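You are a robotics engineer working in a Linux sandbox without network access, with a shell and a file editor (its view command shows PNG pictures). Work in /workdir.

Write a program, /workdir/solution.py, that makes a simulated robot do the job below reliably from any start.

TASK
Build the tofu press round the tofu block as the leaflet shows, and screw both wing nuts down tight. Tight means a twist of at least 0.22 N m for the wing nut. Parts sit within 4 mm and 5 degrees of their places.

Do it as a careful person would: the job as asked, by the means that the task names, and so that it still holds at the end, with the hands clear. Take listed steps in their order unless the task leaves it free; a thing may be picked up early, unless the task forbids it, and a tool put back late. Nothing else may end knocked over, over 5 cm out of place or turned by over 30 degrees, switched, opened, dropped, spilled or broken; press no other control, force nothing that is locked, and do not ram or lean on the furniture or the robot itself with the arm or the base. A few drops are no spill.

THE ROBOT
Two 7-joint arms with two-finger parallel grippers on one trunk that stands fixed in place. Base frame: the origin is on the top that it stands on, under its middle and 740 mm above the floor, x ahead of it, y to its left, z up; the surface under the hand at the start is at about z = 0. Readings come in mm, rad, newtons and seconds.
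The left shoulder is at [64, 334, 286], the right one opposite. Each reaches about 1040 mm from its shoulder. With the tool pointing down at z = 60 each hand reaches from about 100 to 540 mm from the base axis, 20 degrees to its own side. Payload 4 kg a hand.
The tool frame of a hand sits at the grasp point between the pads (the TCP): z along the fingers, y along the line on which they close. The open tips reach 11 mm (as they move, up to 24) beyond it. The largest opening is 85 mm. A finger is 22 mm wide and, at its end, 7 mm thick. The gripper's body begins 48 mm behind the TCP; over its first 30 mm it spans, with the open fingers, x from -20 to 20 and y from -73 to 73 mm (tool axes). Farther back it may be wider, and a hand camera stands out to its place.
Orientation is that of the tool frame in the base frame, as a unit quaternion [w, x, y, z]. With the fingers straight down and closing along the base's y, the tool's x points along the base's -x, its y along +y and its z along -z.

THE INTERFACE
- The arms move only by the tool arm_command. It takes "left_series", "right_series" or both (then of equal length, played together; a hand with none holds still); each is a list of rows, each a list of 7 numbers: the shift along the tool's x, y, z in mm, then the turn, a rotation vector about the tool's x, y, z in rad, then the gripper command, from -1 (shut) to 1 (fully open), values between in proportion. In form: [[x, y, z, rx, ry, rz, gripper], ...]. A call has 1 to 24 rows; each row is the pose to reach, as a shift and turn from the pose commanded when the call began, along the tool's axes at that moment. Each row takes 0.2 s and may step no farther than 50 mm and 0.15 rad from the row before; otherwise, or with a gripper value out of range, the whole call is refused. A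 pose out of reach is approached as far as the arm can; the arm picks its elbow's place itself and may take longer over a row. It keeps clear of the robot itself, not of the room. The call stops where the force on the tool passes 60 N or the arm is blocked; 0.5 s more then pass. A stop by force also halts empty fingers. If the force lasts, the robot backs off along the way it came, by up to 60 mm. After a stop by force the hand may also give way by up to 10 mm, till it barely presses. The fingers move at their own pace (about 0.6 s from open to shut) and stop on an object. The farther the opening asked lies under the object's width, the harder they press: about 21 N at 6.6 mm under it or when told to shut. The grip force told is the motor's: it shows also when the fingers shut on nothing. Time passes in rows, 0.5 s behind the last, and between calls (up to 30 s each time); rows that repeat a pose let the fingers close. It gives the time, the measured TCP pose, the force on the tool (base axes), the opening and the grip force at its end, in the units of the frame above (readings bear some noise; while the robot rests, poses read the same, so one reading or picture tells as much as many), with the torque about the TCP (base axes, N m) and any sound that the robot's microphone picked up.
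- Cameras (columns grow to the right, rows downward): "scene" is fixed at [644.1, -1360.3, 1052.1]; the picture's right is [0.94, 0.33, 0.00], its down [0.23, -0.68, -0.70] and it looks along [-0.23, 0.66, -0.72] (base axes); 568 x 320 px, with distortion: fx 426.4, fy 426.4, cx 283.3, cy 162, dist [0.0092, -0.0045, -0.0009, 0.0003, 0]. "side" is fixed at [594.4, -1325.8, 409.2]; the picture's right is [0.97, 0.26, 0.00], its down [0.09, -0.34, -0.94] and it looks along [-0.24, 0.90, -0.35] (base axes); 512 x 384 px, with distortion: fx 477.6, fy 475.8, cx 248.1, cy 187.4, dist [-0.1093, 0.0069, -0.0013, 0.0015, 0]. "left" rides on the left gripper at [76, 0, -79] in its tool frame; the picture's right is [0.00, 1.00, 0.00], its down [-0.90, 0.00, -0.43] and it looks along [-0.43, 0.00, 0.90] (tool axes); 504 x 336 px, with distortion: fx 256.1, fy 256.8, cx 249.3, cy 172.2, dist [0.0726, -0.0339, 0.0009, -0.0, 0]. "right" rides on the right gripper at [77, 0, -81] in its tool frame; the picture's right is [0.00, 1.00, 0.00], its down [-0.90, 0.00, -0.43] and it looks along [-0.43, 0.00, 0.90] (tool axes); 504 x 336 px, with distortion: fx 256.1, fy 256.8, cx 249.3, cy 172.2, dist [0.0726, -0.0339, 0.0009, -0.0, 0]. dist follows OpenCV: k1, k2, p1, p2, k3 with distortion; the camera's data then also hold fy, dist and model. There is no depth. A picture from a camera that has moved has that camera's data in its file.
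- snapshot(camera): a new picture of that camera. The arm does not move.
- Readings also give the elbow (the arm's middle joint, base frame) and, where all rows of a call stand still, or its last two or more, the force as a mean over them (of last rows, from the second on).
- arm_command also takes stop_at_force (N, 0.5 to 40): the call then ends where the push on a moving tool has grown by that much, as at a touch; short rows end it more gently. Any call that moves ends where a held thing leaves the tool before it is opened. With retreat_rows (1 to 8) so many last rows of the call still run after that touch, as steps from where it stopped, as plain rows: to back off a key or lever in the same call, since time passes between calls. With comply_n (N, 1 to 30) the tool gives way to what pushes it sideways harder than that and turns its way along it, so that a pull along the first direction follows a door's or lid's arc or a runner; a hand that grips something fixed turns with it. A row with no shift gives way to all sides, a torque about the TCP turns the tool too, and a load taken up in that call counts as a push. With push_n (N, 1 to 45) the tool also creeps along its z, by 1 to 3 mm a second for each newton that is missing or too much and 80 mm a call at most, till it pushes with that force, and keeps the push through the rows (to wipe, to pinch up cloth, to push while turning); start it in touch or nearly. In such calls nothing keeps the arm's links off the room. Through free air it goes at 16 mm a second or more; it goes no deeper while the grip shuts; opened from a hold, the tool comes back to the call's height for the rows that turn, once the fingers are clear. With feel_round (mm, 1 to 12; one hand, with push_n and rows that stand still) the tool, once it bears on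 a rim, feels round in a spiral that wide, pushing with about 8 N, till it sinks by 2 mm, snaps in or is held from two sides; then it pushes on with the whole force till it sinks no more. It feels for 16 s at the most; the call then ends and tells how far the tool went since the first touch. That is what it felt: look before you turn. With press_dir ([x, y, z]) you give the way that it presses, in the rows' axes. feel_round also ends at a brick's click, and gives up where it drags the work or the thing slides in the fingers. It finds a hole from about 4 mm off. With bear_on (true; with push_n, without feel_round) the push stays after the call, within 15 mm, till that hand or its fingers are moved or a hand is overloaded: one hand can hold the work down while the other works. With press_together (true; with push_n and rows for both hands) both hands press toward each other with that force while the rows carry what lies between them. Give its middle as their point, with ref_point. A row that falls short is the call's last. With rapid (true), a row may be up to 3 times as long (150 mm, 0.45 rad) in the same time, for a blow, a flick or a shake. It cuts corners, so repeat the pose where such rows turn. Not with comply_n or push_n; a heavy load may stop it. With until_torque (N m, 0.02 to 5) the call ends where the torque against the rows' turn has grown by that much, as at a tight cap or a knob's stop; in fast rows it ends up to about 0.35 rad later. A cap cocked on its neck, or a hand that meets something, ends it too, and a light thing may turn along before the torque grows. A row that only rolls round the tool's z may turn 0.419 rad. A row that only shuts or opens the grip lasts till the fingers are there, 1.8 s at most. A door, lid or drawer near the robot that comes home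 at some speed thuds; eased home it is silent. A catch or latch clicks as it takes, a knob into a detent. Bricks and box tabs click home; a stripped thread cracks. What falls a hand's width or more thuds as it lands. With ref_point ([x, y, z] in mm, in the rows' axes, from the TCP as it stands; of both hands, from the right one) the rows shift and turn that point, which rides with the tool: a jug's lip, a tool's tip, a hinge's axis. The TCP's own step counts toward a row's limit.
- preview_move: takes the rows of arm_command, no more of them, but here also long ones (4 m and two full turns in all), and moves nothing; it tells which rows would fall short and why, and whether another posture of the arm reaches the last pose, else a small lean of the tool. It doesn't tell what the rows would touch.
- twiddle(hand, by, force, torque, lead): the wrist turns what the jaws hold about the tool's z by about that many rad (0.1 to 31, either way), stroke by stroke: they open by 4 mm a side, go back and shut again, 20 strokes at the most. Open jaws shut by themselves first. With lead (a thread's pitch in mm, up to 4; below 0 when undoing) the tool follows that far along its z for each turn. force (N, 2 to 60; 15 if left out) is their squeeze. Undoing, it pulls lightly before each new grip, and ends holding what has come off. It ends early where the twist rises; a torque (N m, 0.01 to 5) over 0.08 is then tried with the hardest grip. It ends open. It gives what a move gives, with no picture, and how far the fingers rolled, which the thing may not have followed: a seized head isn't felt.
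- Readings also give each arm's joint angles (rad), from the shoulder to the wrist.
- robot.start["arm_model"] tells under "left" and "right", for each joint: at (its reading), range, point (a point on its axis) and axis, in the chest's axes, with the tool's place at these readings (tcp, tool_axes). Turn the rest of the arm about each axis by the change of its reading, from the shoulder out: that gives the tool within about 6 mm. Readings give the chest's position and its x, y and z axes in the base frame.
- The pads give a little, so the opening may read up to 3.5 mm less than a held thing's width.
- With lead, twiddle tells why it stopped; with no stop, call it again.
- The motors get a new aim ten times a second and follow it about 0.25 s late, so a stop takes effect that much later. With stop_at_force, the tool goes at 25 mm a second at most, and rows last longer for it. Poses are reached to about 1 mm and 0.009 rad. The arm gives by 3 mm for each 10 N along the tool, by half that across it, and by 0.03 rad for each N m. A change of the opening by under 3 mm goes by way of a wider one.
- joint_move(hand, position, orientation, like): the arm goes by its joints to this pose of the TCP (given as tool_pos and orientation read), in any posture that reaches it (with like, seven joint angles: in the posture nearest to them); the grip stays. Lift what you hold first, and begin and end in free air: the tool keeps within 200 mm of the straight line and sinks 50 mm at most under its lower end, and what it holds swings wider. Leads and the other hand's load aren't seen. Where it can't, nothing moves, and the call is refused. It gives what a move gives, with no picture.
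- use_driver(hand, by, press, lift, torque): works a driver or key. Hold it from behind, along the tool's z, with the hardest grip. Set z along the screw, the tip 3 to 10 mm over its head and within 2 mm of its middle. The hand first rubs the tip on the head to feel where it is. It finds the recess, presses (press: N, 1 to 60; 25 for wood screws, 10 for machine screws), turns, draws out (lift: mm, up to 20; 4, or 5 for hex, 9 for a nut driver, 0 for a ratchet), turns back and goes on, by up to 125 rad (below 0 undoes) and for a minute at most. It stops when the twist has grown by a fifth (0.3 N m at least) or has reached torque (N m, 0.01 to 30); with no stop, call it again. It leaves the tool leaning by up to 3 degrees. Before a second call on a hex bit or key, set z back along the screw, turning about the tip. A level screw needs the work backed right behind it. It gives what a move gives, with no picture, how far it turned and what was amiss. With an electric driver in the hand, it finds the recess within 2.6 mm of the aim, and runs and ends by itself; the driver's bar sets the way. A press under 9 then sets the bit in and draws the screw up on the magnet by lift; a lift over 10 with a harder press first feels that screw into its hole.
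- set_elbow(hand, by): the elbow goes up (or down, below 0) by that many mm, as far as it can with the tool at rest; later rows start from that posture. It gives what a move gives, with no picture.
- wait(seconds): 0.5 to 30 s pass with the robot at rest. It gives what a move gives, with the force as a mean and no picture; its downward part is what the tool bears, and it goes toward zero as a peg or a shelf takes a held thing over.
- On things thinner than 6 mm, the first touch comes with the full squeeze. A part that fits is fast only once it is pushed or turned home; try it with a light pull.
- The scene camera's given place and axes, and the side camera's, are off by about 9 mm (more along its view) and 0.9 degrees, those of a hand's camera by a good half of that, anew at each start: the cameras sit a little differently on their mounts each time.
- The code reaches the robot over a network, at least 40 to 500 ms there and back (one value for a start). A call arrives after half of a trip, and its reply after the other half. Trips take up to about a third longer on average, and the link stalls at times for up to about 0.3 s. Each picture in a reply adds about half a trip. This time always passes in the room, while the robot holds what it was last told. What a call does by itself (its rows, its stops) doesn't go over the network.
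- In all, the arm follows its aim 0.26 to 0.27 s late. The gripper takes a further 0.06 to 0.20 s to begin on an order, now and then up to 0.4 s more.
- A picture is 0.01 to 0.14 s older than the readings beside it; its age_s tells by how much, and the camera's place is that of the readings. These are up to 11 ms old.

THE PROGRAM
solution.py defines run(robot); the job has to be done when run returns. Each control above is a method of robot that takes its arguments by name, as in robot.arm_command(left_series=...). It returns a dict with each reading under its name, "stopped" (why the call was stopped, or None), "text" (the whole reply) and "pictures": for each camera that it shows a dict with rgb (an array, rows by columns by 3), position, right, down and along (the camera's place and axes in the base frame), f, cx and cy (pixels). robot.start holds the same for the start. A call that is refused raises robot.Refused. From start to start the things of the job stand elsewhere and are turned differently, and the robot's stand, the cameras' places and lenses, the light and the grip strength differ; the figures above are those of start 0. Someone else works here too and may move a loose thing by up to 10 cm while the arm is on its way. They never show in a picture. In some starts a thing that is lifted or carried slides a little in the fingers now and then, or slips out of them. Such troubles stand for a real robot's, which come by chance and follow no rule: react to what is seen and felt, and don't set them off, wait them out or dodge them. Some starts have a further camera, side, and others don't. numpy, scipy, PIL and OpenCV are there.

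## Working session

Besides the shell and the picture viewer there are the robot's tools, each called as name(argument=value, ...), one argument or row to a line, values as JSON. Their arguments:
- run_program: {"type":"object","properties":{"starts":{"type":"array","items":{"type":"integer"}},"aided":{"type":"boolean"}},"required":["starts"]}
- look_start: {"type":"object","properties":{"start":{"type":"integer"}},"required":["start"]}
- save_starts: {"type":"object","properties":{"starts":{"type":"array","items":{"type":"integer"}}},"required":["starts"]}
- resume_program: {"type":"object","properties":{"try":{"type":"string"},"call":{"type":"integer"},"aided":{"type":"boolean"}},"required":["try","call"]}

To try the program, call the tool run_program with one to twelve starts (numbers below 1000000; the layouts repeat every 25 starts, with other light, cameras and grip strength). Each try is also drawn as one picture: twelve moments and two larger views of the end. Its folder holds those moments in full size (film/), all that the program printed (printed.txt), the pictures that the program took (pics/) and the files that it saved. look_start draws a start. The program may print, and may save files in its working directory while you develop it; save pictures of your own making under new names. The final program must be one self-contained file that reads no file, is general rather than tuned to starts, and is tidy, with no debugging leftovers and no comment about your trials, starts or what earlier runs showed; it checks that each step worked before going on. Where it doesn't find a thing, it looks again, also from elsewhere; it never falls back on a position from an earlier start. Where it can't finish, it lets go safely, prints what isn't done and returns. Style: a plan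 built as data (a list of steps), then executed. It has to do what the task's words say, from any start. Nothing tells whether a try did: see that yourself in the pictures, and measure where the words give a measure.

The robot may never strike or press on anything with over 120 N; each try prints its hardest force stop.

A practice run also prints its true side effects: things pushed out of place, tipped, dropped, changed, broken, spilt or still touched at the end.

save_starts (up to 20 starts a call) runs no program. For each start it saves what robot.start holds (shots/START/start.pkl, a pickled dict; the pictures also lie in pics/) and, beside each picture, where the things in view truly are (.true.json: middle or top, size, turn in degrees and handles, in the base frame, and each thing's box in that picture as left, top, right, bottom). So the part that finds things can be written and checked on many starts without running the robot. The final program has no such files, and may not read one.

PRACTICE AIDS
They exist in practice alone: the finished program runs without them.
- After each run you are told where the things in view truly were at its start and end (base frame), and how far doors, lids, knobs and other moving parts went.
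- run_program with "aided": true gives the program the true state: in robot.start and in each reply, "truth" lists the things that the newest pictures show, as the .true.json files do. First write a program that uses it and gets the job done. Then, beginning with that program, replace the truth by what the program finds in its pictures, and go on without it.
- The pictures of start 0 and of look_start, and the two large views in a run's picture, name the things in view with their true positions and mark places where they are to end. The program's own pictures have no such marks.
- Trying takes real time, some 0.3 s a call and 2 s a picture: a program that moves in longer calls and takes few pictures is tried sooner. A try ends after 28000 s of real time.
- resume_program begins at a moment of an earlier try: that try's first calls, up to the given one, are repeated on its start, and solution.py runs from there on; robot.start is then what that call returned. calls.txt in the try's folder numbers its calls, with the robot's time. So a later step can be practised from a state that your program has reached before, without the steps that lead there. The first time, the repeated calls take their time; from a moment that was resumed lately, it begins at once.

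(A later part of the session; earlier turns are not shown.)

View /workdir/runs/044_start947/film.png

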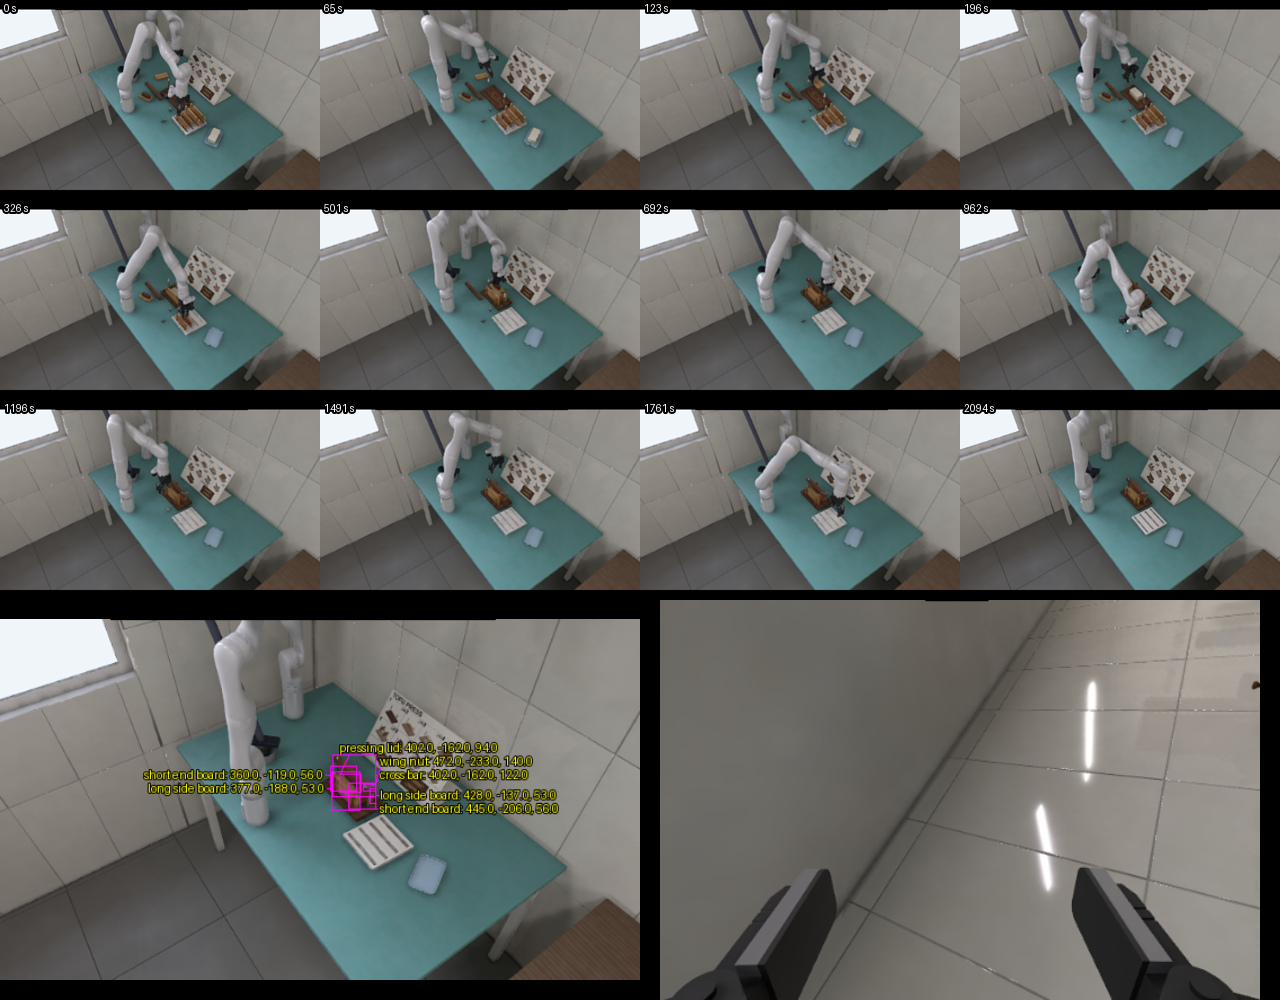

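```bash
cd /workdir && ls runs/044_start947 runs/044_start947/film; ls runs/044_start947/pics | wc -l; wc -l runs/044_start947/calls.txt; awk 'NR>=1 && NR<=5' runs/044_start947/calls.txt | cut -c1-250
```

```text
runs/044_start947:
calls.txt
film
film.png
pics
printed.txt
solution.py

runs/044_start947/film:
00_0s.png
01_65s.png
02_123s.png
03_196s.png
04_326s.png
05_501s.png
06_692s.png
07_962s.png
08_1196s.png
09_1491s.png
10_1761s.png
11_2094s.png
298
643 runs/044_start947/calls.txt
1 1.6 s arm_command
2 3.2 s arm_command
3 4.1 s arm_command
4 6.4 s joint_move
5 8.7 s joint_move
```

```bash
cd /workdir && wc -l src/*; cat src/i_plan.py
```

```text
   330 src/a_geometry.py
   252 src/b_vision.py
   275 src/c_finding.py
   162 src/d_arm.py
   178 src/e_room.py
   195 src/f_grasps.py
   246 src/g_surveyor.py
   386 src/h_builder.py
    52 src/i_plan.py
  2076 total
# -------------------------------------------------------------------- plan

# For a part: its seat in the base's frame, how far above that it meets what guides it, how far above
# it is held for a last look, how far aside it tries again, and the way it is put in.
Step = namedtuple("Step", "title skill model seat entry hover play insert", defaults=(None,) * 5 + (lower_in,))
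ACROSS = np.pi / 2
ATTEMPTS = 10

PLAN = [
    Step("find the parts", Builder.survey),
    Step("set the drain board on the dowels", Builder.fit_part, DRAIN, frame(z=22), 9, 30, 1.5),
    Step("lay the tofu on the drain board", Builder.fit_part, TOFU, frame(z=38), 0, 25, 0),
    Step("stand the far long board in its groove", Builder.fit_part, LONG, frame(0, 36, 16), 6, 45, 0.7, slot_in),
    Step("stand the near long board in its groove", Builder.fit_part, LONG, frame(0, -36, 16), 6, 45, 0.7, slot_in),
    Step("slot the first short board over them", Builder.fit_part, SHORT, frame(61, 0, 22, ACROSS), 34, 84, 0.8),
    Step("slot the second short board over them", Builder.fit_part, SHORT, frame(-61, 0, 22, ACROSS), 34, 84, 0.8),
    Step("lay the lid on the tofu", Builder.fit_part, LID, frame(z=74), 16, 40, 1.0),
    Step("slide the cross bar over the rods", Builder.fit_part, BAR, frame(z=114), 28, 52, 1.8),
    Step("put the first wing nut on its rod", Builder.fit_part, NUT, frame(ROD_X, 0, THREAD_START), 4.5, 30, 1.2),
    Step("screw the first wing nut down tight", Builder.screw_down, NUT, frame(ROD_X, 0, BAR_TOP)),
    Step("put the second wing nut on its rod", Builder.fit_part, NUT, frame(-ROD_X, 0, THREAD_START), 4.5, 30, 1.2),
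    Step("screw the second wing nut down tight", Builder.screw_down, NUT, frame(-ROD_X, 0, BAR_TOP)),
    Step("take the hands away", Builder.stand_clear),
]


def steps_left(builder, done):
    """The steps not done yet, and those whose part has left its place since."""
    for title in [title for title, part in done.items() if part and (part.lost or part not in builder.base.load)]:
        del done[title]
    return [step for step in PLAN if step.title not in done]


def run(robot):
    builder, done, failures = Builder(robot), {}, Counter()
    while (left := steps_left(builder, done)) and failures[left[0].title] < ATTEMPTS:
        step = left[0]
        note(step.title)  #D
        builder.vary(failures[step.title])
        try:
            done[step.title] = step.skill(builder, step)
        except (Trouble, ArithmeticError, LookupError, ValueError, cv2.error) as trouble:
            note("TROUBLE", trouble if isinstance(trouble, Trouble) else "CRASH " + traceback.format_exc())  #D
            print(f"{step.title}: {trouble}")
            failures[step.title] += 1
            builder.back_off()
    if left:
        with suppress(Trouble):
            builder.stand_clear(left[-1])
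        print("Not done:", "; ".join(step.title for step in left))
    else:
        print("The press is built and both wing nuts are tight.")
```

```bash
cd /workdir && cat src/h_builder.py
```

```text
# ---------------------------------------------------------------- building

HELD_FAST = (0.2, 0.2, 0.2, 0.002, 0.003, 0.002)
SLIDING = (0.25, 0.3, 3, 0.002, 0.03, 0.002)
SHOVED = (2, 0.3, 3, 0.002, 0.03, 0.002)
GRIPPED = (1, 1, 1, 0.015, 0.015, 0.015)
TOUCH = 4.0
NUDGES = np.array([(0, 0), (1, 0.5), (-1, -0.5), (0, 1.1), (0, -1.1), (-1, 0.5), (1, -0.5)])
# A long board's leading outer corner against its seat: ahead, outward, up, roll, pitch, and the rows to get there.
CORNER_FIRST = ((-4, 0.5, 26, 0.16, 0.06, 3), (-4, 0, 10, 0.16, 0.06, 2), (-4, -1.2, 8, 0.16, 0.06, 1),
                (-4, -1.2, 2.5, 0.16, 0.06, 3), (-4, 1.6, 2, 0.16, 0.06, 3), (-4, 1, 2, 0, 0.06, 3),
                (2.2, 0.3, 2, 0, 0.06, 3), (2.2, 0, 1.5, 0, 0, 4))
THREAD_START, PITCH = 137.5, 1.25
FORK, FORK_OPEN = 22, 58    # openings at which the fingers drive a nut's wings, and pass them
STROKE, WOUND_BACK = np.pi + 0.6, 2.4
TIGHT = 0.38                # N m; well over what is asked, for the noise in the readings


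class Builder(Surveyor):
    """The skills that put the press together."""

    def __init__(self, robot):
        super().__init__(robot)
        self.attempt = []                       # (arm, tool pose) at both ends of the latest carry
        self.tries = Counter()                  # how often each part has been chosen
        self.doubts = Counter()                 # how often each part has not shown under the hand
        self.origin = self.first_grip = None    # where the held part came from, and how it was held then

    def shows(self, picture, body, *poses):
        """Whether a picture shows a part at one of some poses; one that has been hard to see need show less clearly."""
        seen = best_fit([picture], Body(body.model, body.pose), self.obstacles(body), poses, GRIPPED)
        note(" near", round(seen, 2))  #D
        missed = bool(seen < 0.68 - 0.12 * self.doubts[body])
        self.doubts[body] += missed
        return not missed

    def drag(self, body):
        """Draw a part that no hand can get round into the open, with the shut fingers on top of it."""
        arm, pose, shift = best_drag(self, body)
        note("NOTE drag", arm.side, show(pose), shift)  #D
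        self.trusted(arm).fingers(0)
        self.travel(arm, drawn_back(pose, HOVER))
        if arm.line(raised(pose, 12), 5, stop_at_force=TOUCH):
            arm.line(raised(pose, -6), 1, stop_at_force=2)
            arm.press([motion(shift * max(row, 0) / 18) @ arm.aim for row in range(-3, 19)], 5)
        body.pose, body.lost = motion(shift) @ body.pose, True

    def take(self, body, plan):
        """Pick a part up with the grasp that `plan` gives for where it lies."""
        grasp, expected = plan(), body.pose
        far = self.locate(self.trusted(grasp.arm) if grasp else self.watcher(body.middle()), body)
        if distance(expected, body.pose) > 1:
            grasp = plan()
        if not grasp:
            self.drag(body)
            raise Trouble(f"the {body.model.name} had to be drawn into the open first")
        arm = self.trusted(grasp.arm)
        note(" grasp", arm.side, round(grasp.cost, 1), str(round(np.degrees(np.arccos(-grasp.tool[2, 2])))) + 'L' * int(abs(grasp.tool[2, 1]) > .01), grasp.hold.width)  #D
        width = grasp.hold.width
        arm.fingers(width + FINGER_ROOM)
        self.thwarted.append((arm, body.pose @ grasp.tool))
        self.travel(arm, drawn_back(body.pose @ grasp.tool, HOVER))
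        near = arm.picture()
        if not self.shows(near, body, body.pose):
            raise Trouble(f"the {body.model.name} does not show under the hand")
        fit([far, near], [body], self.obstacles())
        arm.line(body.pose @ grasp.tool, 5, stop_at_force=TOUCH)
        if distance(arm.pose, body.pose @ grasp.tool) > 3:
            raise Trouble(f"the fingers did not get down beside the {body.model.name}")
        arm.fingers(width - grasp.hold.squeeze)
        note(" shut", arm.opening, arm.force)  #D
        miss = inverse(arm.pose) @ body.pose @ grasp.tool
        grip = motion(miss[:3, 3] * (1, 0, 1), turn_of(miss) * (0, 1, 0)) @ inverse(grasp.carried)
        felt = (width + arm.width) / 2 < arm.opening < width + 3 + 0.4 * distance(grasp.tool, grasp.carried)
        if not (felt and self.shows(arm.picture(), body, arm.pose @ grip, body.pose)):
            arm.fingers(width + FINGER_ROOM)
            raise Trouble(f"the fingers did not close properly on the {body.model.name}")
        self.attempt = [self.thwarted.pop(), (arm, grasp.goal @ grasp.carried)]
        self.stand.load = [board for board in self.stand.load if board is not body]
        self.origin, self.first_grip = body.pose, grip
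        arm.held, arm.grip, arm.clasp = body, grip, arm.opening
        arm.line(raised(arm.aim, HOVER), 8)
        return grasp

    def check_grip(self, arm):
        """See, against two backgrounds, how far the held part has slid and swung in the fingers. Gives a picture."""
        body, here, hand = arm.held, arm.aim, hand_spheres(round(arm.opening), 16.0)
        sides = [raised(here @ frame(x), 15) for x in (-8, 8)]
        arm.line(max(sides, key=lambda pose: clearance(placed(pose, hand), self.obstacles(body), 30)))
        aside = arm.picture()
        arm.line(here)
        picture = arm.picture()
        aside.given, aside.tool = picture.given, picture.tool
        body.pose = pose_in_hand([aside, picture], body.model, self.first_grip)
        note(" slip", show(inverse(arm.pose @ self.first_grip) @ body.pose), *DEBUG.pop(), arm.opening)  #D
        arm.grip = inverse(arm.pose) @ body.pose
        return picture

    @staticmethod
    def let_go(arm):
        body, arm.held = arm.held, None
        arm.fingers(arm.opening + FINGER_ROOM)
        arm.line(drawn_back(arm.aim, HOVER), 8)
        return body

    def put_down(self, arm, place):
        """Set the held part down outside the press."""
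        self.travel(arm, tool_for(arm, place, z=HOVER))
        self.check_grip(arm)
        in_slot = arm.held.model in (LONG, SHORT) and 3 < place[2, 3] < 10
        if not lower_in(arm, place, 10 * in_slot, 1.5):
            arm.line(tool_for(arm, place), 3, stop_at_force=TOUCH)
        self.let_go(arm).pose = place

    def next_part(self, model, place):
        """The loose part of a kind that lies nearest to a place, any lost one having been found first."""
        def loose():
            return [body for body in self.things if body.model is model and (body.lost or body not in self.base.load)]

        def rank(body):
            way = apart(body.pose, place)
            return min(way, 60), self.tries[body] // 2, body in self.stand.load, way

        if not loose() and model in LOOSE_THINGS:
            self.search(model)
        for body in loose():
            if body.lost:
                built = [part for part in self.base.load if not part.lost]
                self.recover(body, place)
                if self.base.load != built:
                    raise Trouble("a long side board has been upset")
        if not loose():
            raise Trouble(f"no {model.name} is to be seen")
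        body = min(loose(), key=rank)
        self.tries[body] += 1
        return body

    def relay(self, body, grasp, place):
        """Set a part down where its grasp leads, and see how it comes to lie."""
        self.put_down(grasp.arm, grasp.goal)
        if tilt_of(grasp.goal) > 0.1:
            self.recover(body, place)

    def clear_press(self, chosen):
        """Take whatever lies loose on the press off it, but for the part that goes in next."""
        for body in self.things:
            over = (beyond(BASE.bounds, apply(inverse(self.base.pose), body.middle())[:, None]) < 0).all()
            loose = body.model in HOLDS and not body.lost and body not in self.base.load
            if over and loose and body is not chosen:
                self.relay(body, self.take(body, lambda: relay_grasp(self, body)), body.pose)

    def fit_part(self, step):
        """Take a part to its seat, by way of the table if need be, and see that it sits there. Gives the part."""
        def direct():
            return best_grasp(self, body, ways_of(HOLDS[body.model]), goals, rise)

        def plan():
            return not keeled(body.pose) and direct() or relay_grasp(self, body, goals, rise) or direct()

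        body = self.next_part(step.model, self.base.pose @ step.seat)
        self.clear_press(body)
        turns = np.arange(12) * np.pi / 6 if body.model is NUT else (0, np.pi)
        seats, rise = [step.seat @ frame(yaw=yaw) for yaw in turns], max(step.hover + 15, HOVER)
        for carries_left in range(6, -1, -1):
            goals = [self.base.pose @ seat for seat in seats]
            if sits_at(body, goals[0]):
                self.base.load.append(body)
                return body
            if not carries_left:
                raise Trouble(f"the {body.model.name} gets no nearer to its place")
            grasp = self.take(body, plan)
            seat = next((seat for seat, goal in zip(seats, goals) if goal is grasp.goal), None)
            if seat is None:
                self.relay(body, grasp, goals[0])
            else:
                self.put_in(grasp.arm, step, seat)
                self.check_seat(grasp.arm, body, seat)

    def put_in(self, arm, step, seat):
        """Bring the held part over its seat, look at both, put it in and let go."""
        self.travel(arm, tool_for(arm, self.base.pose @ seat, z=step.hover))
        for spread in (1, 1, 2):
            picture = self.check_grip(arm)
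            if not self.walls_stand([picture]):
                raise Trouble("a long side board has been upset")
            if not self.follow([picture], self.base):
                self.put_down(arm, self.origin)
                self.locate(arm, self.base)
                raise Trouble("the press has been moved")
            place = self.base.pose @ seat
            self.adjust(arm, tool_for(arm, place, z=step.hover))
            if step.insert(arm, place, step.entry, spread * step.play, seat):
                self.let_go(arm).pose = place
                return
            arm.line(raised(arm.aim, step.hover - proud(arm, place)), 4)
        raise Trouble(f"the {arm.held.model.name} does not go in")

    def check_seat(self, arm, body, seat):
        for heading in (None, yaw_of(self.base.pose) - 1, yaw_of(self.base.pose) - 2.2):
            picture = self.look(arm, body.middle(), CLOSE_LOOK, heading)
            self.follow([picture], self.base)
            seen = best_fit([picture], body, self.obstacles(), [self.base.pose @ seat], ON_TABLE)
            note(" set", show(inverse(self.base.pose @ seat) @ body.pose)[[0, 1, 5]], round(seen, 2))  #D
            if seen > CLEARLY and sits_at(body, self.base.pose @ seat):
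                return
            body.pose = self.base.pose @ seat
        body.lost = True
        raise Trouble(f"the {body.model.name} does not sit in its place")

    def fork_for(self, nut):
        """An arm that can spin its fingers round a nut, and its most upright pose there with the wrist wound back."""
        choices = []
        for arm, lean, swerve in product(self.arms, np.arange(0, 0.3, 0.03), (0, -1.5, 1.5, np.pi)):
            outward = nut.pose[:3, 3] - arm.chain.shoulder
            heading = np.arctan2(outward[1], outward[0])
            tips = frame(*nut.pose[:3, 3] + (0, 0, 7), heading + swerve) @ motion(rotation=(0, -lean, 0))
            pose = tips @ FINGERS_DOWN @ frame(z=-tip_reach(FORK), yaw=swerve + np.pi / 2)
            angles = arm.chain.solve(pose)
            if angles is not None:
                choices.append((lean + 0.1 * (not arm.mount.known), arm, pose @ frame(yaw=angles[6] - WOUND_BACK)))
        obstacles = [body for body in self.obstacles() if body is not self.base and body not in self.base.load]
        for _, arm, pose in sorted(choices, key=lambda choice: choice[0]):
            swept = [placed(pose @ frame(yaw=roll), hand_spheres(FORK_OPEN, 16.0)) for roll in np.arange(0, 5, 0.4)]
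            if arm.chain.solve(raised(pose, 30)) is not None and clearance(np.vstack(swept), obstacles, 12) >= 12:
                return arm, pose
        raise Trouble("no hand has room to turn the wing nut")

    def screw_down(self, step):
        """Spin a nut down its rod with the fingers astride its hub, then pull it tight. Gives the nut."""
        nut = min(self.base.load, key=lambda part: apart(part.pose, self.base.pose @ step.seat))
        arm = self.trusted(self.fork_for(nut)[0])
        self.follow([self.look(arm, nut.middle(), CLOSE_LOOK)], self.base)
        nut.pose = frame(*(self.base.pose @ step.seat)[:2, 3], nut.pose[2, 3], yaw_of(nut.pose))
        arm, fork = self.fork_for(nut)
        roll = (yaw_of(fork) - yaw_of(nut.pose) - np.pi / 2) % np.pi
        note(" fork", arm.side, np.degrees(np.arccos(-fork[2, 2])).round(), roll)  #D
        arm.fingers(FORK_OPEN)
        self.travel(arm, raised(fork @ frame(yaw=roll), 30))
        if not arm.line(fork @ frame(yaw=roll), 4, stop_at_force=TOUCH):
            nut.lost = True
            raise Trouble("the fingers did not get down beside the wing nut")
        for _ in range(24):
            arm.fingers(FORK)
            if arm.opening > FORK + 8:
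                roll = (roll + np.pi / 2) % np.pi
            elif drive(arm, fork):
                break
            else:
                sunk = min(PITCH / 2, nut.pose[2, 3] - BAR_TOP)
                roll, fork, nut.pose = 0, raised(fork, -sunk), raised(nut.pose, -sunk)
            arm.fingers(FORK_OPEN)
            arm.roll(roll - rolled(arm, fork))
            arm.line(fork @ frame(yaw=roll))
        else:
            nut.lost = True
            raise Trouble("the wing nut does not come tight")
        note(" tight after", _, arm.moment)  #D
        wings = yaw_of(inverse(self.base.pose) @ arm.pose) + np.pi / 2 + 0.7
        arm.fingers(FORK_OPEN)
        arm.line(raised(arm.aim, 30), 8)
        if nut.pose[2, 3] > BAR_TOP + 4:
            raise Trouble("the wing nut jams before it is down")
        self.check_seat(arm, nut, step.seat @ frame(yaw=wings))
        return nut

    def vary(self, failures):
        """Go about a step with other grasps and from other views once it has failed more than once."""
        self.veer = 0.7 * max(failures - 1, 0)
        self.thwarted = self.thwarted + self.attempt * (failures > 1) if failures else []
        self.attempt = []

    def back_off(self):
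        """Put back whatever a hand holds, or else set it down where it is, and lift the hands clear."""
        for arm in self.arms:
            with suppress(Trouble):
                if arm.held:
                    self.thwarted += self.attempt
                    self.put_down(arm, self.origin)
            with suppress(Trouble):
                if arm.held:
                    arm.line(raised(arm.aim, -arm.held.pose[2, 3]), 5, stop_at_force=TOUCH)
                    self.let_go(arm).lost = True
            with suppress(Trouble):
                if arm.pose[2, 3] < CRUISE + HOVER:
                    arm.line(drawn_back(arm.aim, HOVER), 8)

    def stand_clear(self, _):
        for arm in self.arms:
            self.park(arm)


def pose_in_hand(pictures, model, grip):
    """Where a part is that was gripped so; it counts as moved in the fingers only if that shows much better."""
    def outcome(play, shoves, pitches, slides=(0, 3, 6, 10)):
        guesses = [pads @ motion((x, 0, -slide), (0, pitch, 0)) @ inverse(pads) @ expected
                   for x, pitch, slide in product(shoves, pitches, slides)]
        return best_fit(pictures, body, [], guesses, play, inverse(expected) @ pads), body.pose

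    tool = pictures[-1].tool
    expected, pads = tool @ grip, frame(*apply(tool, (0, 0, 12)), np.arctan2(-tool[0, 1], tool[1, 1]))
    body, swings = Body(model, expected), (0, -0.04, 0.04, -0.1, 0.1)
    unmoved, fast = outcome(HELD_FAST, [0], [0], [0])
    seen, slid = outcome(SLIDING, [0], swings) if unmoved < 0.83 else (unmoved, fast)
    DEBUG.append((round(unmoved, 2), round(seen, 2)))  #D
    if max(seen, unmoved) < 0.68:
        for mishap in ((SLIDING, [0], (-0.17, 0.17)), (SHOVED, (-2, 2, -5, 5), swings)):
            clear, pose = outcome(*mishap)
            if clear > 0.85:
                return pose
    return slid if seen > max(unmoved + 0.17, 0.6) else fast if unmoved > 0.5 else expected


def sits_at(body, place):
    """Whether a part is in a place; a nut is so anywhere on the thread, however turned."""
    miss = inverse(place) @ body.pose
    if body.model is NUT:
        return norm(miss[:2, 3]) < 2.8 and abs(miss[2, 3]) < 10 and tilt_of(miss) < 0.05
    slack = 2.0 if body.model is LONG else 2.8
    return norm(miss[:3, 3]) < slack and np.hypot(wrap(yaw_of(miss), np.pi), tilt_of(miss)) < 0.05


def tool_for(arm, place, x=0.0, y=0.0, z=0.0):
    """The tool's pose that puts the held part beside a place and above it."""
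    return raised(place @ frame(x, y), z) @ inverse(arm.grip)


def proud(arm, place):
    return (arm.pose @ arm.grip)[2, 3] - place[2, 3]


def state(word, arm, place):  #D
    note("  " + word, show(inverse(place) @ arm.pose @ arm.grip), arm.force, str(arm.stopped)[30:40])  #D
def lower_in(arm, place, entry, play, seat=None):
    """Lower the held part; where it meets a rim at the height `entry`, lift it and try a little to the side."""
    if not arm.line(tool_for(arm, place, z=entry + 4), 4, stop_at_force=3) and proud(arm, place) > entry + 5:
        state("early", arm, place)  #D
        return False
    for x, y in play * NUDGES:
        arm.line(tool_for(arm, place, x, y, entry + 4), stop_at_force=TOUCH)
        arm.line(tool_for(arm, place, x, y, max(entry - 6, -3)), 1, stop_at_force=2.5)
        if 1.5 < proud(arm, place) < entry - 3:
            arm.line(tool_for(arm, place, x / 2, y / 2, -3), 3, stop_at_force=6)
        state("peck", arm, place)  #D
        if proud(arm, place) < (np.clip(entry / 2, 2.5, 5) if entry else 4):
            return True
        arm.line(tool_for(arm, place, x, y, entry + 4), 4)
    return False


def rolled(arm, fork):
    return (yaw_of(inverse(fork) @ arm.aim) + 0.5) % (2 * np.pi) - 0.5


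def drive(arm, fork):
    """Turn a nut through one stroke, and on in small steps once it bites. Tells whether it is tight."""
    for _ in range(4):
        if arm.roll(STROKE - rolled(arm, fork), until_torque=0.15):
            note("  stroke", arm.angles.round(2), arm.force, arm.moment)  #D
            break
        twists = [arm.moment[2]]
        while rolled(arm, fork) < STROKE + 0.8 and (len(twists) < 9 or np.mean(twists[-3:]) > 0.06):
            arm.play([arm.aim @ frame(yaw=0.04)] * 3)
            twists.append(arm.moment[2])
            if min(twists[-2:]) > TIGHT:
                note("  twists", twists, arm.force, arm.opening)  #D
                return True
        note("  false stop", twists)  #D
    return False


def slot_in(arm, place, entry, play, seat):
    """Set one corner of a long board into its groove, slide it to the walls and lower the rest."""
    ahead, outward = np.sign(seat[0, 0]), np.sign(seat[1, 1] * seat[1, 3])
    corner = motion((82 * ahead, 6 * outward, 0))
    poses = [arm.aim]
    for x, y, z, roll, pitch, rows in CORNER_FIRST:
        lean = motion((ahead * x, outward * y, z), (0, ahead * pitch, 0)) @ motion(rotation=(-outward * roll, 0, 0))
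        goal = tool_for(arm, place @ corner @ lean @ inverse(corner))
        poses += [between(poses[-1], goal, (row + 1) / rows) for row in range(rows)]
    arm.play(poses[1:] + [tool_for(arm, place, ahead * play, 0, 0.5)], stop_at_force=10)
    state("in", arm, place)  #D
    arm.press([arm.aim] * 6, 6)
    state("pushed", arm, place)  #D
    return proud(arm, place) < entry / 2 and norm(turn_of(inverse(place) @ arm.held.pose)) < 0.05
```

```bash
cd /workdir && cat src/f_grasps.py; sed -n 395,643p runs/044_start947/calls.txt | awk '{printf "%s:%s:%s ", $1,$2,substr($4,1,5)}'
```

```text
# ------------------------------------------------------------------ grasps

# `tool` is the tool's pose on a part as the fingers close, `carried` its pose once the part is lifted.
Hold = namedtuple("Hold", "width squeeze tips span offset", defaults=(0,))
Way = namedtuple("Way", "cost hold tool carried")
Grasp = namedtuple("Grasp", "cost arm hold tool carried goal")

# Per part: the width held, how far under that the fingers are told to shut, the lowest place of their tips
# (they close along its y), how far along its x they may be shifted, and where along it they sit best.
HOLDS = {
    DRAIN: [Hold(57, 12, frame(z=3), 24)],
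    TOFU: [Hold(52, 4, frame(z=8), 18)],
    LONG: [Hold(12, 12, frame(z=59.5), 18, -9)],
    SHORT: [Hold(12, 12, frame(z=54), 18)],
    LID: [Hold(22, 12, frame(z=18), 18), Hold(72, 12, frame(z=18, yaw=np.pi / 2), 0)],
    BAR: [Hold(30, 12, frame(z=2.5), 42)],
    NUT: [Hold(46, 12, frame(z=6), 0)] + [Hold(18, 12, frame(z=3, yaw=np.pi / 2 + yaw), 0) for yaw in (0, -0.45, 0.45)]
    + [Hold(3, 12, frame(z=10, yaw=np.pi / 2), 0, offset) for offset in (-21, 21)],
}
# Parts that fall upright when let go tipped: the axis that they tip about, and an angle at which they fall over.
SELF_RIGHTING = {NUT: (1, 1.15), LID: (0, 2.55)}
NUT_OVERTURNED = (1.7, 2.2, 2.6)    # tilts from which a nut that stands on its wings falls on its side
FINGER_ROOM = 10        # the fingers come and go this much wider than the part
LEANS = (0, -0.12, 0.12, -0.18, 0.18, -0.26, 0.26)      # of the hand, sideways, for what lies far out or askew
HOVER = 45.0
AMPLE_GAP, LEAST_GAP = 7.0, 1.5


def ways_of(holds, leans=(0,)):
    """The ways to set the tool on a part, plainest first."""
    ways = []
    for (rank, hold), flip, tilt, lean in product(enumerate(holds), (0, np.pi), np.arange(-5, 6) * 0.13, leans):
        for offset in (0,) if lean else np.arange(-hold.span, hold.span + 1, 6):
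            height = 11 * abs(np.sin(tilt)) + abs(lean) * (hold.width / 2 + 5)
            tips = hold.tips @ frame(yaw=flip) @ frame(hold.offset + offset + 7 * np.tan(tilt), 0, height)
            pads = tips @ FINGERS_DOWN @ motion(rotation=(0, tilt, 0)) @ frame(z=-7)
            poses = (pads @ motion(rotation=(angle, 0, 0)) @ frame(z=7 - tip_reach(hold.width)) for angle in (lean, 0))
            ways.append(Way(4 * abs(tilt) + abs(offset) / 8 + 40 * abs(lean) + 3 * rank, hold, *poses))
    return sorted(ways, key=lambda way: way.cost)


def drawn_back(tool, length):
    """The tool's pose higher up in the plane of its pads."""
    up = np.cross(tool[:3, 1], np.cross((0, 0, 1), tool[:3, 1]))
    return motion(length * up / norm(up)) @ tool


def hand_gap(room, arm, body, opening, pose, rise):
    """The gap round a hand that comes down to a pose from `rise` above; below zero if it cannot."""
    if pose[2, 2] > -0.48:
        return -1
    postures = [arm.chain.solve(drawn_back(pose, height), 0.1) for height in (0, rise)]
    if any(angles is None for angles in postures) or np.abs(postures[0] - postures[1]).max() > 1.2:
        return -1
    hand, obstacles = placed(pose, hand_spheres(opening, 6.0)), room.obstacles(body)
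    if hand[:, 2].min() < 1:
        return -1
    tall = [other for other in obstacles if other.model.tall]
    swept = [placed(drawn_back(pose, height), hand_spheres(opening, 16.0)) for height in (0, 15, 40, 80)]
    gap = clearance(np.vstack(swept), tall, clearance(arm.links(postures[0]), [*obstacles, room.table], 3 * AMPLE_GAP))
    return clearance(np.vstack([hand, *swept[1:3]]), [other for other in obstacles if other not in tall], gap / 3)


def snags(body, opening, pose):
    """Whether the open hand would catch on a part itself, on its way down to a pose or up from it."""
    swept = [placed(drawn_back(pose, height), hand_spheres(opening, 6.0)) for height in (10, 22, 36)]
    return clearance(np.vstack(swept), [body], 1) < 1


def best_grasp(room, body, ways, goals, rise, enough=None):
    """The plainest grasp with room to take a part to a goal, or the first that is plain `enough`; else None."""
    def strain(place, grip, height):
        pose, opening = place @ grip, hold.width + FINGER_ROOM
        gap = hand_gap(room, arm, body, opening, pose, height)
        if gap < LEAST_GAP or keeled(place) and snags(Body(body.model, place), opening, pose):
            return np.inf
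        return 14 / gap - 14 / AMPLE_GAP + 8 * max(0, 2.48 - tilt_of(pose)) + 4 * room.failures_near(arm, pose)

    best, limit = None, enough or np.inf
    for (cost, hold, tool, carried), arm in product(ways, room.arms):
        cost += 0 if arm.mount.known else 2
        cost += strain(body.pose, tool, HOVER) if cost < limit else 0
        for goal in goals:
            if cost < limit - 0.1 and (total := cost + strain(goal, carried, rise)) < limit:
                sweep, *_, roll = np.abs(arm.chain.solve(goal @ carried) - arm.chain.solve(body.pose @ tool))
                total += 0.2 * sweep + 0.05 * roll
                if total < limit:
                    best, limit = Grasp(total, arm, hold, tool, carried, goal), 0 if enough else total
    return best


def keeled(pose):
    return tilt_of(pose) > 0.5


def ways_round(model, holds):
    """The ways for holds at which the open hand keeps clear of the part itself."""
    hand, body = hand_spheres(holds[0].width + FINGER_ROOM, 6.0), Body(model, frame())
    return [way for way in ways_of(holds) if clearance(placed(way.tool, hand), [body], 2) >= 2]


@lru_cache(None)
def ways_across(model, axis, top, sense):
    """The ways to pinch a part along one of its axes, coming down on one end of another."""
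    across, upward, ways = np.eye(3)[axis], sense * np.eye(3)[top], []
    for box in model.boxes if model is LID else [model.bounds]:
        axes = np.column_stack([np.cross(across, upward), across, upward])
        length, width, height = np.rint(np.abs((box[3:] - box[:3]) @ axes))
        face = motion((box[:3] + box[3:] + height * upward) / 2, turn_of(axes))
        if width + FINGER_ROOM <= FULL_OPENING:
            squeeze, depths = 4 if model is TOFU else 20, np.minimum(height - (1.5, 4, 6.5), (28, 20, 13))
            ways += ways_round(model, [Hold(width, squeeze, face @ frame(z=-z), 6 * (length // 20)) for z in depths])
    return ways


def righting_ways(body):
    """The ways to pinch a part that has keeled over."""
    if body.model is NUT:
        floor = max(apply(body.pose, body.shape.edges[:, :3])[:, 2].min(), 0)
        tips = frame(*apply(body.pose, (0, 0, 17.5))[:2], floor, np.arctan2(-body.pose[0, 1], body.pose[1, 1]))
        return ways_round(NUT, [Hold(46, 20, inverse(body.pose) @ raised(tips, lift), 0) for lift in (0, 2)])
    up = body.pose[2, :3]
    ways = [ways_across(body.model, axis, top, np.sign(up[top]))
            for axis, top in permutations(range(3), 2) if abs(up[top]) > 0.45]
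    return sorted(sum(ways, []), key=lambda way: way.cost)


def relay_grasp(room, body, goals=(), rise=HOVER):
    """A grasp that takes a part to a free spot on the table from which it is easier to get to a goal, or None."""
    def resting(*rotations):
        rests, points = [motion(rotation=rotation) for rotation in rotations], body.model.spheres(16.0)[:, :3]
        rests = [raised(rest, -apply(rest, points)[:, 2].min() if tilt_of(rest) else 0) for rest in rests]
        return [frame(*spot, k * np.pi / 4) @ rest for spot, k, rest in product(spots, range(8), rests)]

    def stops(axis=0, angle=0.0):
        return resting(*(way * np.eye(3)[axis] for way in {angle, -angle}))

    def leading_to(targets, poses, height, enough, ways=None):
        start, chosen = body.pose, []
        for pose in poses:
            body.pose = pose
            if len(chosen) < 24 and best_grasp(room, body, ways or righting_ways(body)[:60], targets, height, enough):
                chosen.append(pose)
        body.pose = start
        return chosen

    def choices():
        upright = stops()
        if goals:
            upright = leading_to(goals, upright, rise, 3.5, plain) or leading_to(goals, upright, rise, 12, plain)
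        yield ways_of(HOLDS[body.model], LEANS), upright
        if keeled(body.pose):
            ways, (axis, lying) = righting_ways(body), SELF_RIGHTING.get(body.model, (0, np.pi / 2))
            if body.model in SELF_RIGHTING:
                stages = [stops(axis, angle) for angle in (0.2, 0.4, 0.55, 0.7)]
            else:
                stages = [leading_to(upright, stops(1, np.pi / 2), HOVER, 9, plain) + upright]
            yield from product([ways], stages)
            yield ways, leading_to(stages[-1][:48], stops(axis, lying), HOVER, 9) or stops(axis, lying)
            if body.model is NUT:
                yield from ((ways, stops(axis, angle)) for angle in NUT_OVERTURNED)
            yield ways, resting(turn_of(body.pose))

    plain, spots = ways_of(HOLDS[body.model]), []
    for spot in sorted(room.spots, key=lambda spot: norm(spot - room.base.pose[:3, 3])):
        if len(spots) < 14 and all(norm(spot - other) > 85 for other in (body.pose[:3, 3], *spots)):
            if clearance(np.array([(*spot, norm(body.model.bounds[:2]))]), room.obstacles(body), 25) >= 25:
                spots.append(spot)
    grasps = filter(None, (best_grasp(room, body, ways, poses, HOVER) for ways, poses in choices()))
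    return next((grasp for grasp in grasps if room.failures_near(grasp.arm, body.pose @ grasp.tool) < 2.5), None)


def best_drag(room, body):
    """An arm, a pose of its shut fingers on top of a part, and a shift that takes the part into the open."""
    def gap_at(shift):
        return clearance(placed(motion(shift) @ body.pose, body.shape.spheres(6.0)), room.obstacles(body), 40)

    middle, shifts, poses = body.middle(), [], []
    for heading, length in product(yaw_of(room.base.pose) + np.arange(16) * np.pi / 8, (30, 50, 80)):
        shift = length * frame(yaw=heading)[:3, 0]
        gaps = [gap_at(share * shift) for share in np.linspace(0, 1, 9)]
        if min(gaps) > min(gaps[0], 1) - 0.5:
            shifts.append((0.1 * length + 0.15 * norm(middle + shift - room.base.middle()) - gaps[-1], shift))
    top, slants = (*middle[:2], *tops(middle[None], body.pose, body.shape.boxes)), (0, -0.2, 0.2, -0.4, 0.4)
    for (lean, tilt), yaw in product(sorted(product(slants, slants), key=norm), np.arange(12) * np.pi / 6):
        tips = frame(*top, yaw_of(body.pose) + yaw) @ FINGERS_DOWN @ motion(rotation=(lean, tilt, 0))
        pose = raised(tips, 11 * abs(tilt) + 7 * abs(lean)) @ frame(z=-tip_reach(0))
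        if clearance(placed(raised(pose, 10), hand_spheres(0, 6.0)), [body], 1) >= 1:
            poses.append(pose)
    for (_, shift), pose, arm in product(sorted(shifts, key=lambda entry: entry[0]), poses, room.arms):
        if all(hand_gap(room, arm, body, 0, motion(share * shift) @ pose, HOVER) > 3 for share in (0, 1, 0.5)):
            return arm, pose, shift
    raise Trouble(f"no hand has room to take the {body.model.name}")


395:853.3:arm_c 396:855.3:joint 397:855.4:snaps 398:861.4:joint 399:864.0:arm_c 400:864.1:snaps 401:866.1:arm_c 402:867.4:arm_c 403:881.3:joint 404:886.4:arm_c 405:886.6:snaps 406:889.3:arm_c 407:890.5:arm_c 408:890.6:snaps 409:892.6:arm_c 410:895.0:arm_c 411:896.8:arm_c 412:898.5:arm_c 413:912.0:joint 414:912.1:snaps 415:918.8:joint 416:919.0:snaps 417:925.6:joint 418:925.7:snaps 419:954.9:joint 420:955.0:snaps 421:961.8:joint 422:961.9:snaps 423:966.9:joint 424:967.0:snaps 425:980.1:arm_c 426:982.7:joint 427:985.2:joint 428:987.3:joint 429:989.3:joint 430:1002.2:arm_c 431:1002.3:snaps 432:1004.8:arm_c 433:1006.5:arm_c 434:1015.4:joint 435:1020.7:arm_c 436:1020.8:snaps 437:1023.6:arm_c 438:1025.0:arm_c 439:1025.2:snaps 440:1027.2:arm_c 441:1028.8:arm_c 442:1030.6:joint 443:1032.6:arm_c 444:1033.6:arm_c 445:1035.9:joint 446:1038.9:joint 447:1043.1:joint 448:1047.0:joint 449:1055.9:arm_c 450:1056.0:snaps 451:1062.4:joint 452:1062.5:snaps 453:1069.5:joint 454:1069.7:snaps 455:1090.8:joint 456:1090.9:snaps 457:1095.9:joint 458:1096.0:snaps 459:1106.5:joint 460:1106.7:snaps 461:1133.0:joint 462:1135.2:arm_c 463:1135.3:snaps 464:1142.1:arm_c 465:1143.3:arm_c 466:1157.8:joint 467:1162.6:arm_c 468:1164.6:arm_c 469:1166.9:arm_c 470:1172.0:arm_c 471:1173.8:arm_c 472:1175.5:arm_c 473:1177.3:arm_c 474:1183.4:joint 475:1183.6:snaps 476:1189.9:joint 477:1190.0:snaps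 478:1195.8:joint 479:1195.9:snaps 480:1221.7:joint 481:1221.8:snaps 482:1226.7:joint 483:1226.8:snaps 484:1232.4:joint 485:1232.5:snaps 486:1257.0:arm_c 487:1260.2:joint 488:1263.5:joint 489:1267.1:joint 490:1269.7:joint 491:1277.5:arm_c 492:1277.6:snaps 493:1279.2:arm_c 494:1280.5:arm_c 495:1284.0:joint 496:1289.4:arm_c 497:1289.5:snaps 498:1292.4:arm_c 499:1293.9:arm_c 500:1294.0:snaps 501:1295.6:arm_c 502:1297.4:arm_c 503:1309.6:arm_c 504:1313.1:joint 505:1315.8:arm_c 506:1315.9:snaps 507:1317.1:arm_c 508:1318.4:arm_c 509:1327.1:joint 510:1332.4:arm_c 511:1332.5:snaps 512:1335.4:arm_c 513:1336.6:arm_c 514:1336.7:snaps 515:1338.7:arm_c 516:1340.8:arm_c 517:1342.6:joint 518:1347.8:arm_c 519:1349.6:arm_c 520:1350.5:arm_c 521:1352.9:joint 522:1355.3:joint 523:1359.0:joint 524:1362.4:joint 525:1371.3:arm_c 526:1371.5:snaps 527:1378.0:joint 528:1378.2:snaps 529:1390.3:joint 530:1390.4:snaps 531:1412.5:joint 532:1412.6:snaps 533:1418.6:joint 534:1418.7:snaps 535:1428.7:joint 536:1428.8:snaps 537:1444.0:joint 538:1444.1:snaps 539:1451.1:joint 540:1451.2:snaps 541:1463.7:joint 542:1463.8:snaps 543:1484.7:joint 544:1484.8:snaps 545:1491.4:joint 546:1491.5:snaps 547:1504.0:joint 548:1504.2:snaps 549:1526.9:joint 550:1527.0:snaps 551:1532.0:joint 552:1536.7:joint 553:1536.8:snaps 554:1542.7:joint 555:1547.7:joint 556:1547.8:snaps 557:1565.0:joint 558:1568.9:joint 559:1569.0:snaps 560:1577.5:joint 561:1577.6:snaps 562:1581.1:joint 563:1581.2:snaps 564:1597.5:joint 565:1601.9:joint 566:1602.0:snaps 567:1608.9:joint 568:1609.0:snaps 569:1621.5:joint 570:1621.6:snaps 571:1642.0:joint 572:1642.2:snaps 573:1647.9:joint 574:1648.1:snaps 575:1659.1:joint 576:1659.2:snaps 577:1672.7:joint 578:1675.8:joint 579:1675.9:snaps 580:1682.4:joint 581:1682.5:snaps 582:1695.1:joint 583:1695.2:snaps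 584:1707.6:arm_c 585:1709.2:joint 586:1714.8:joint 587:1716.4:joint 588:1721.8:arm_c 589:1721.9:snaps 590:1726.5:joint 591:1726.6:snaps 592:1734.9:joint 593:1735.1:snaps 594:1750.1:arm_c 595:1751.7:joint 596:1755.5:joint 597:1759.3:joint 598:1760.9:joint 599:1763.8:arm_c 600:1763.9:snaps 601:1771.0:joint 602:1771.2:snaps 603:1783.8:joint 604:1784.0:snaps 605:1801.7:joint 606:1801.8:snaps 607:1808.8:joint 608:1808.9:snaps 609:1821.6:joint 610:1821.8:snaps 611:1838.3:joint 612:1838.5:snaps 613:1845.7:joint 614:1845.8:snaps 615:1858.2:joint 616:1858.3:snaps 617:1877.8:joint 618:1877.9:snaps 619:1883.4:joint 620:1883.5:snaps 621:1892.9:joint 622:1893.1:snaps 623:1917.1:joint 624:1918.5:arm_c 625:1918.6:snaps 626:1950.5:arm_c 627:1961.4:joint 628:1962.8:arm_c 629:1962.9:snaps 630:1994.8:arm_c 631:2006.8:joint 632:2008.2:arm_c 633:2008.4:snaps 634:2040.3:arm_c 635:2050.8:joint 636:2052.2:arm_c 637:2052.3:snaps 638:2084.2:arm_c 639:2085.1:arm_c 640:2087.1:joint 641:2089.2:joint 642:2091.2:joint 643:2093.4:joint 
```

```bash
cd /workdir && ls runs/044_start947/pics | grep png | tr '\n' ' ' | cut -c1-3000; echo; grep -n snapshot runs/044_start947/calls.txt | awk -F'[: ]' '{printf "%d->%s ", NR, $1}'
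```

```text
000_left.png 000_right.png 000_scene.png 000_side.png 009_right.png 012_right.png 015_right.png 018_right.png 021_right.png 024_right.png 027_right.png 030_right.png 034_right.png 041_right.png 045_right.png 052_right.png 055_right.png 068_right.png 072_right.png 079_right.png 082_right.png 089_right.png 091_right.png 103_right.png 107_right.png 113_right.png 116_right.png 123_right.png 125_right.png 135_right.png 140_right.png 145_right.png 148_right.png 155_right.png 157_right.png 167_right.png 172_right.png 177_right.png 181_right.png 187_right.png 189_right.png 205_right.png 209_right.png 215_right.png 218_right.png 225_right.png 227_right.png 239_right.png 247_left.png 250_left.png 252_left.png 254_left.png 258_left.png 263_left.png 266_left.png 273_left.png 275_left.png 285_left.png 288_left.png 294_left.png 297_left.png 302_left.png 304_left.png 315_left.png 322_right.png 328_right.png 331_right.png 336_right.png 338_right.png 359_right.png 361_right.png 444_right.png 448_right.png 453_right.png 456_right.png 463_right.png 465_right.png 467_right.png 469_right.png 472_right.png 474_right.png 481_left.png 487_left.png 490_left.png 501_right.png 503_right.png 506_right.png 508_right.png 510_right.png 512_right.png 516_right.png 528_right.png 530_right.png 533_right.png 535_right.png 537_right.png 539_right.png 547_left.png 552_left.png 555_left.png 561_left.png 567_left.png 570_left.png 582_right.png 584_right.png 586_right.png 589_right.png 591_right.png 593_right.png 595_right.png 597_right.png 599_right.png 601_right.png 604_right.png 606_right.png 608_right.png 611_right.png 614_right.png 617_right.png 620_right.png 622_right.png 625_right.png 627_right.png 629_right.png 631_right.png 633_right.png 635_right.png 639_right.png 641_right.png 643_right.png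 649_right.png 651_right.png 653_right.png 661_right.png 663_right.png 665_right.png 667_right.png 669_right.png 671_right.png 673_right.png 675_right.png 678_right.png 680_right.png 682_right.png 684_right.png 687_right.png 692_right.png 696_right.png 700_right.png 

1->7 2->9 3->11 4->13 5->15 6->17 7->19 8->21 9->24 10->29 11->32 12->38 13->40 14->51 15->55 16->60 17->63 18->69 19->71 20->81 21->85 22->90 23->93 24->99 25->101 26->110 27->114 28->119 29->122 30->128 31->130 32->139 33->143 34->148 35->151 36->157 37->159 38->173 39->177 40->182 41->185 42->192 43->194 44->205 45->212 46->214 47->216 48->218 49->221 50->226 51->229 52->235 53->237 54->247 55->250 56->255 57->258 58->263 59->265 60->275 61->282 62->287 63->290 64->295 65->297 66->317 67->319 68->397 69->400 70->405 71->408 72->414 73->416 74->418 75->420 76->422 77->424 78->431 79->436 80->439 81->450 82->452 83->454 84->456 85->458 86->460 87->463 88->475 89->477 90->479 91->481 92->483 93->485 94->492 95->497 96->500 97->506 98->511 99->514 100->526 101->528 102->530 103->532 104->534 105->536 106->538 107->540 108->542 109->544 110->546 111->548 112->550 113->553 114->556 115->559 116->561 117->563 118->566 119->568 120->570 121->572 122->574 123->576 124->579 125->581 126->583 127->589 128->591 129->593 130->600 131->602 132->604 133->606 134->608 135->610 136->612 137->614 138->616 139->618 140->620 141->622 142->625 143->629 144->633 145->637 
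```

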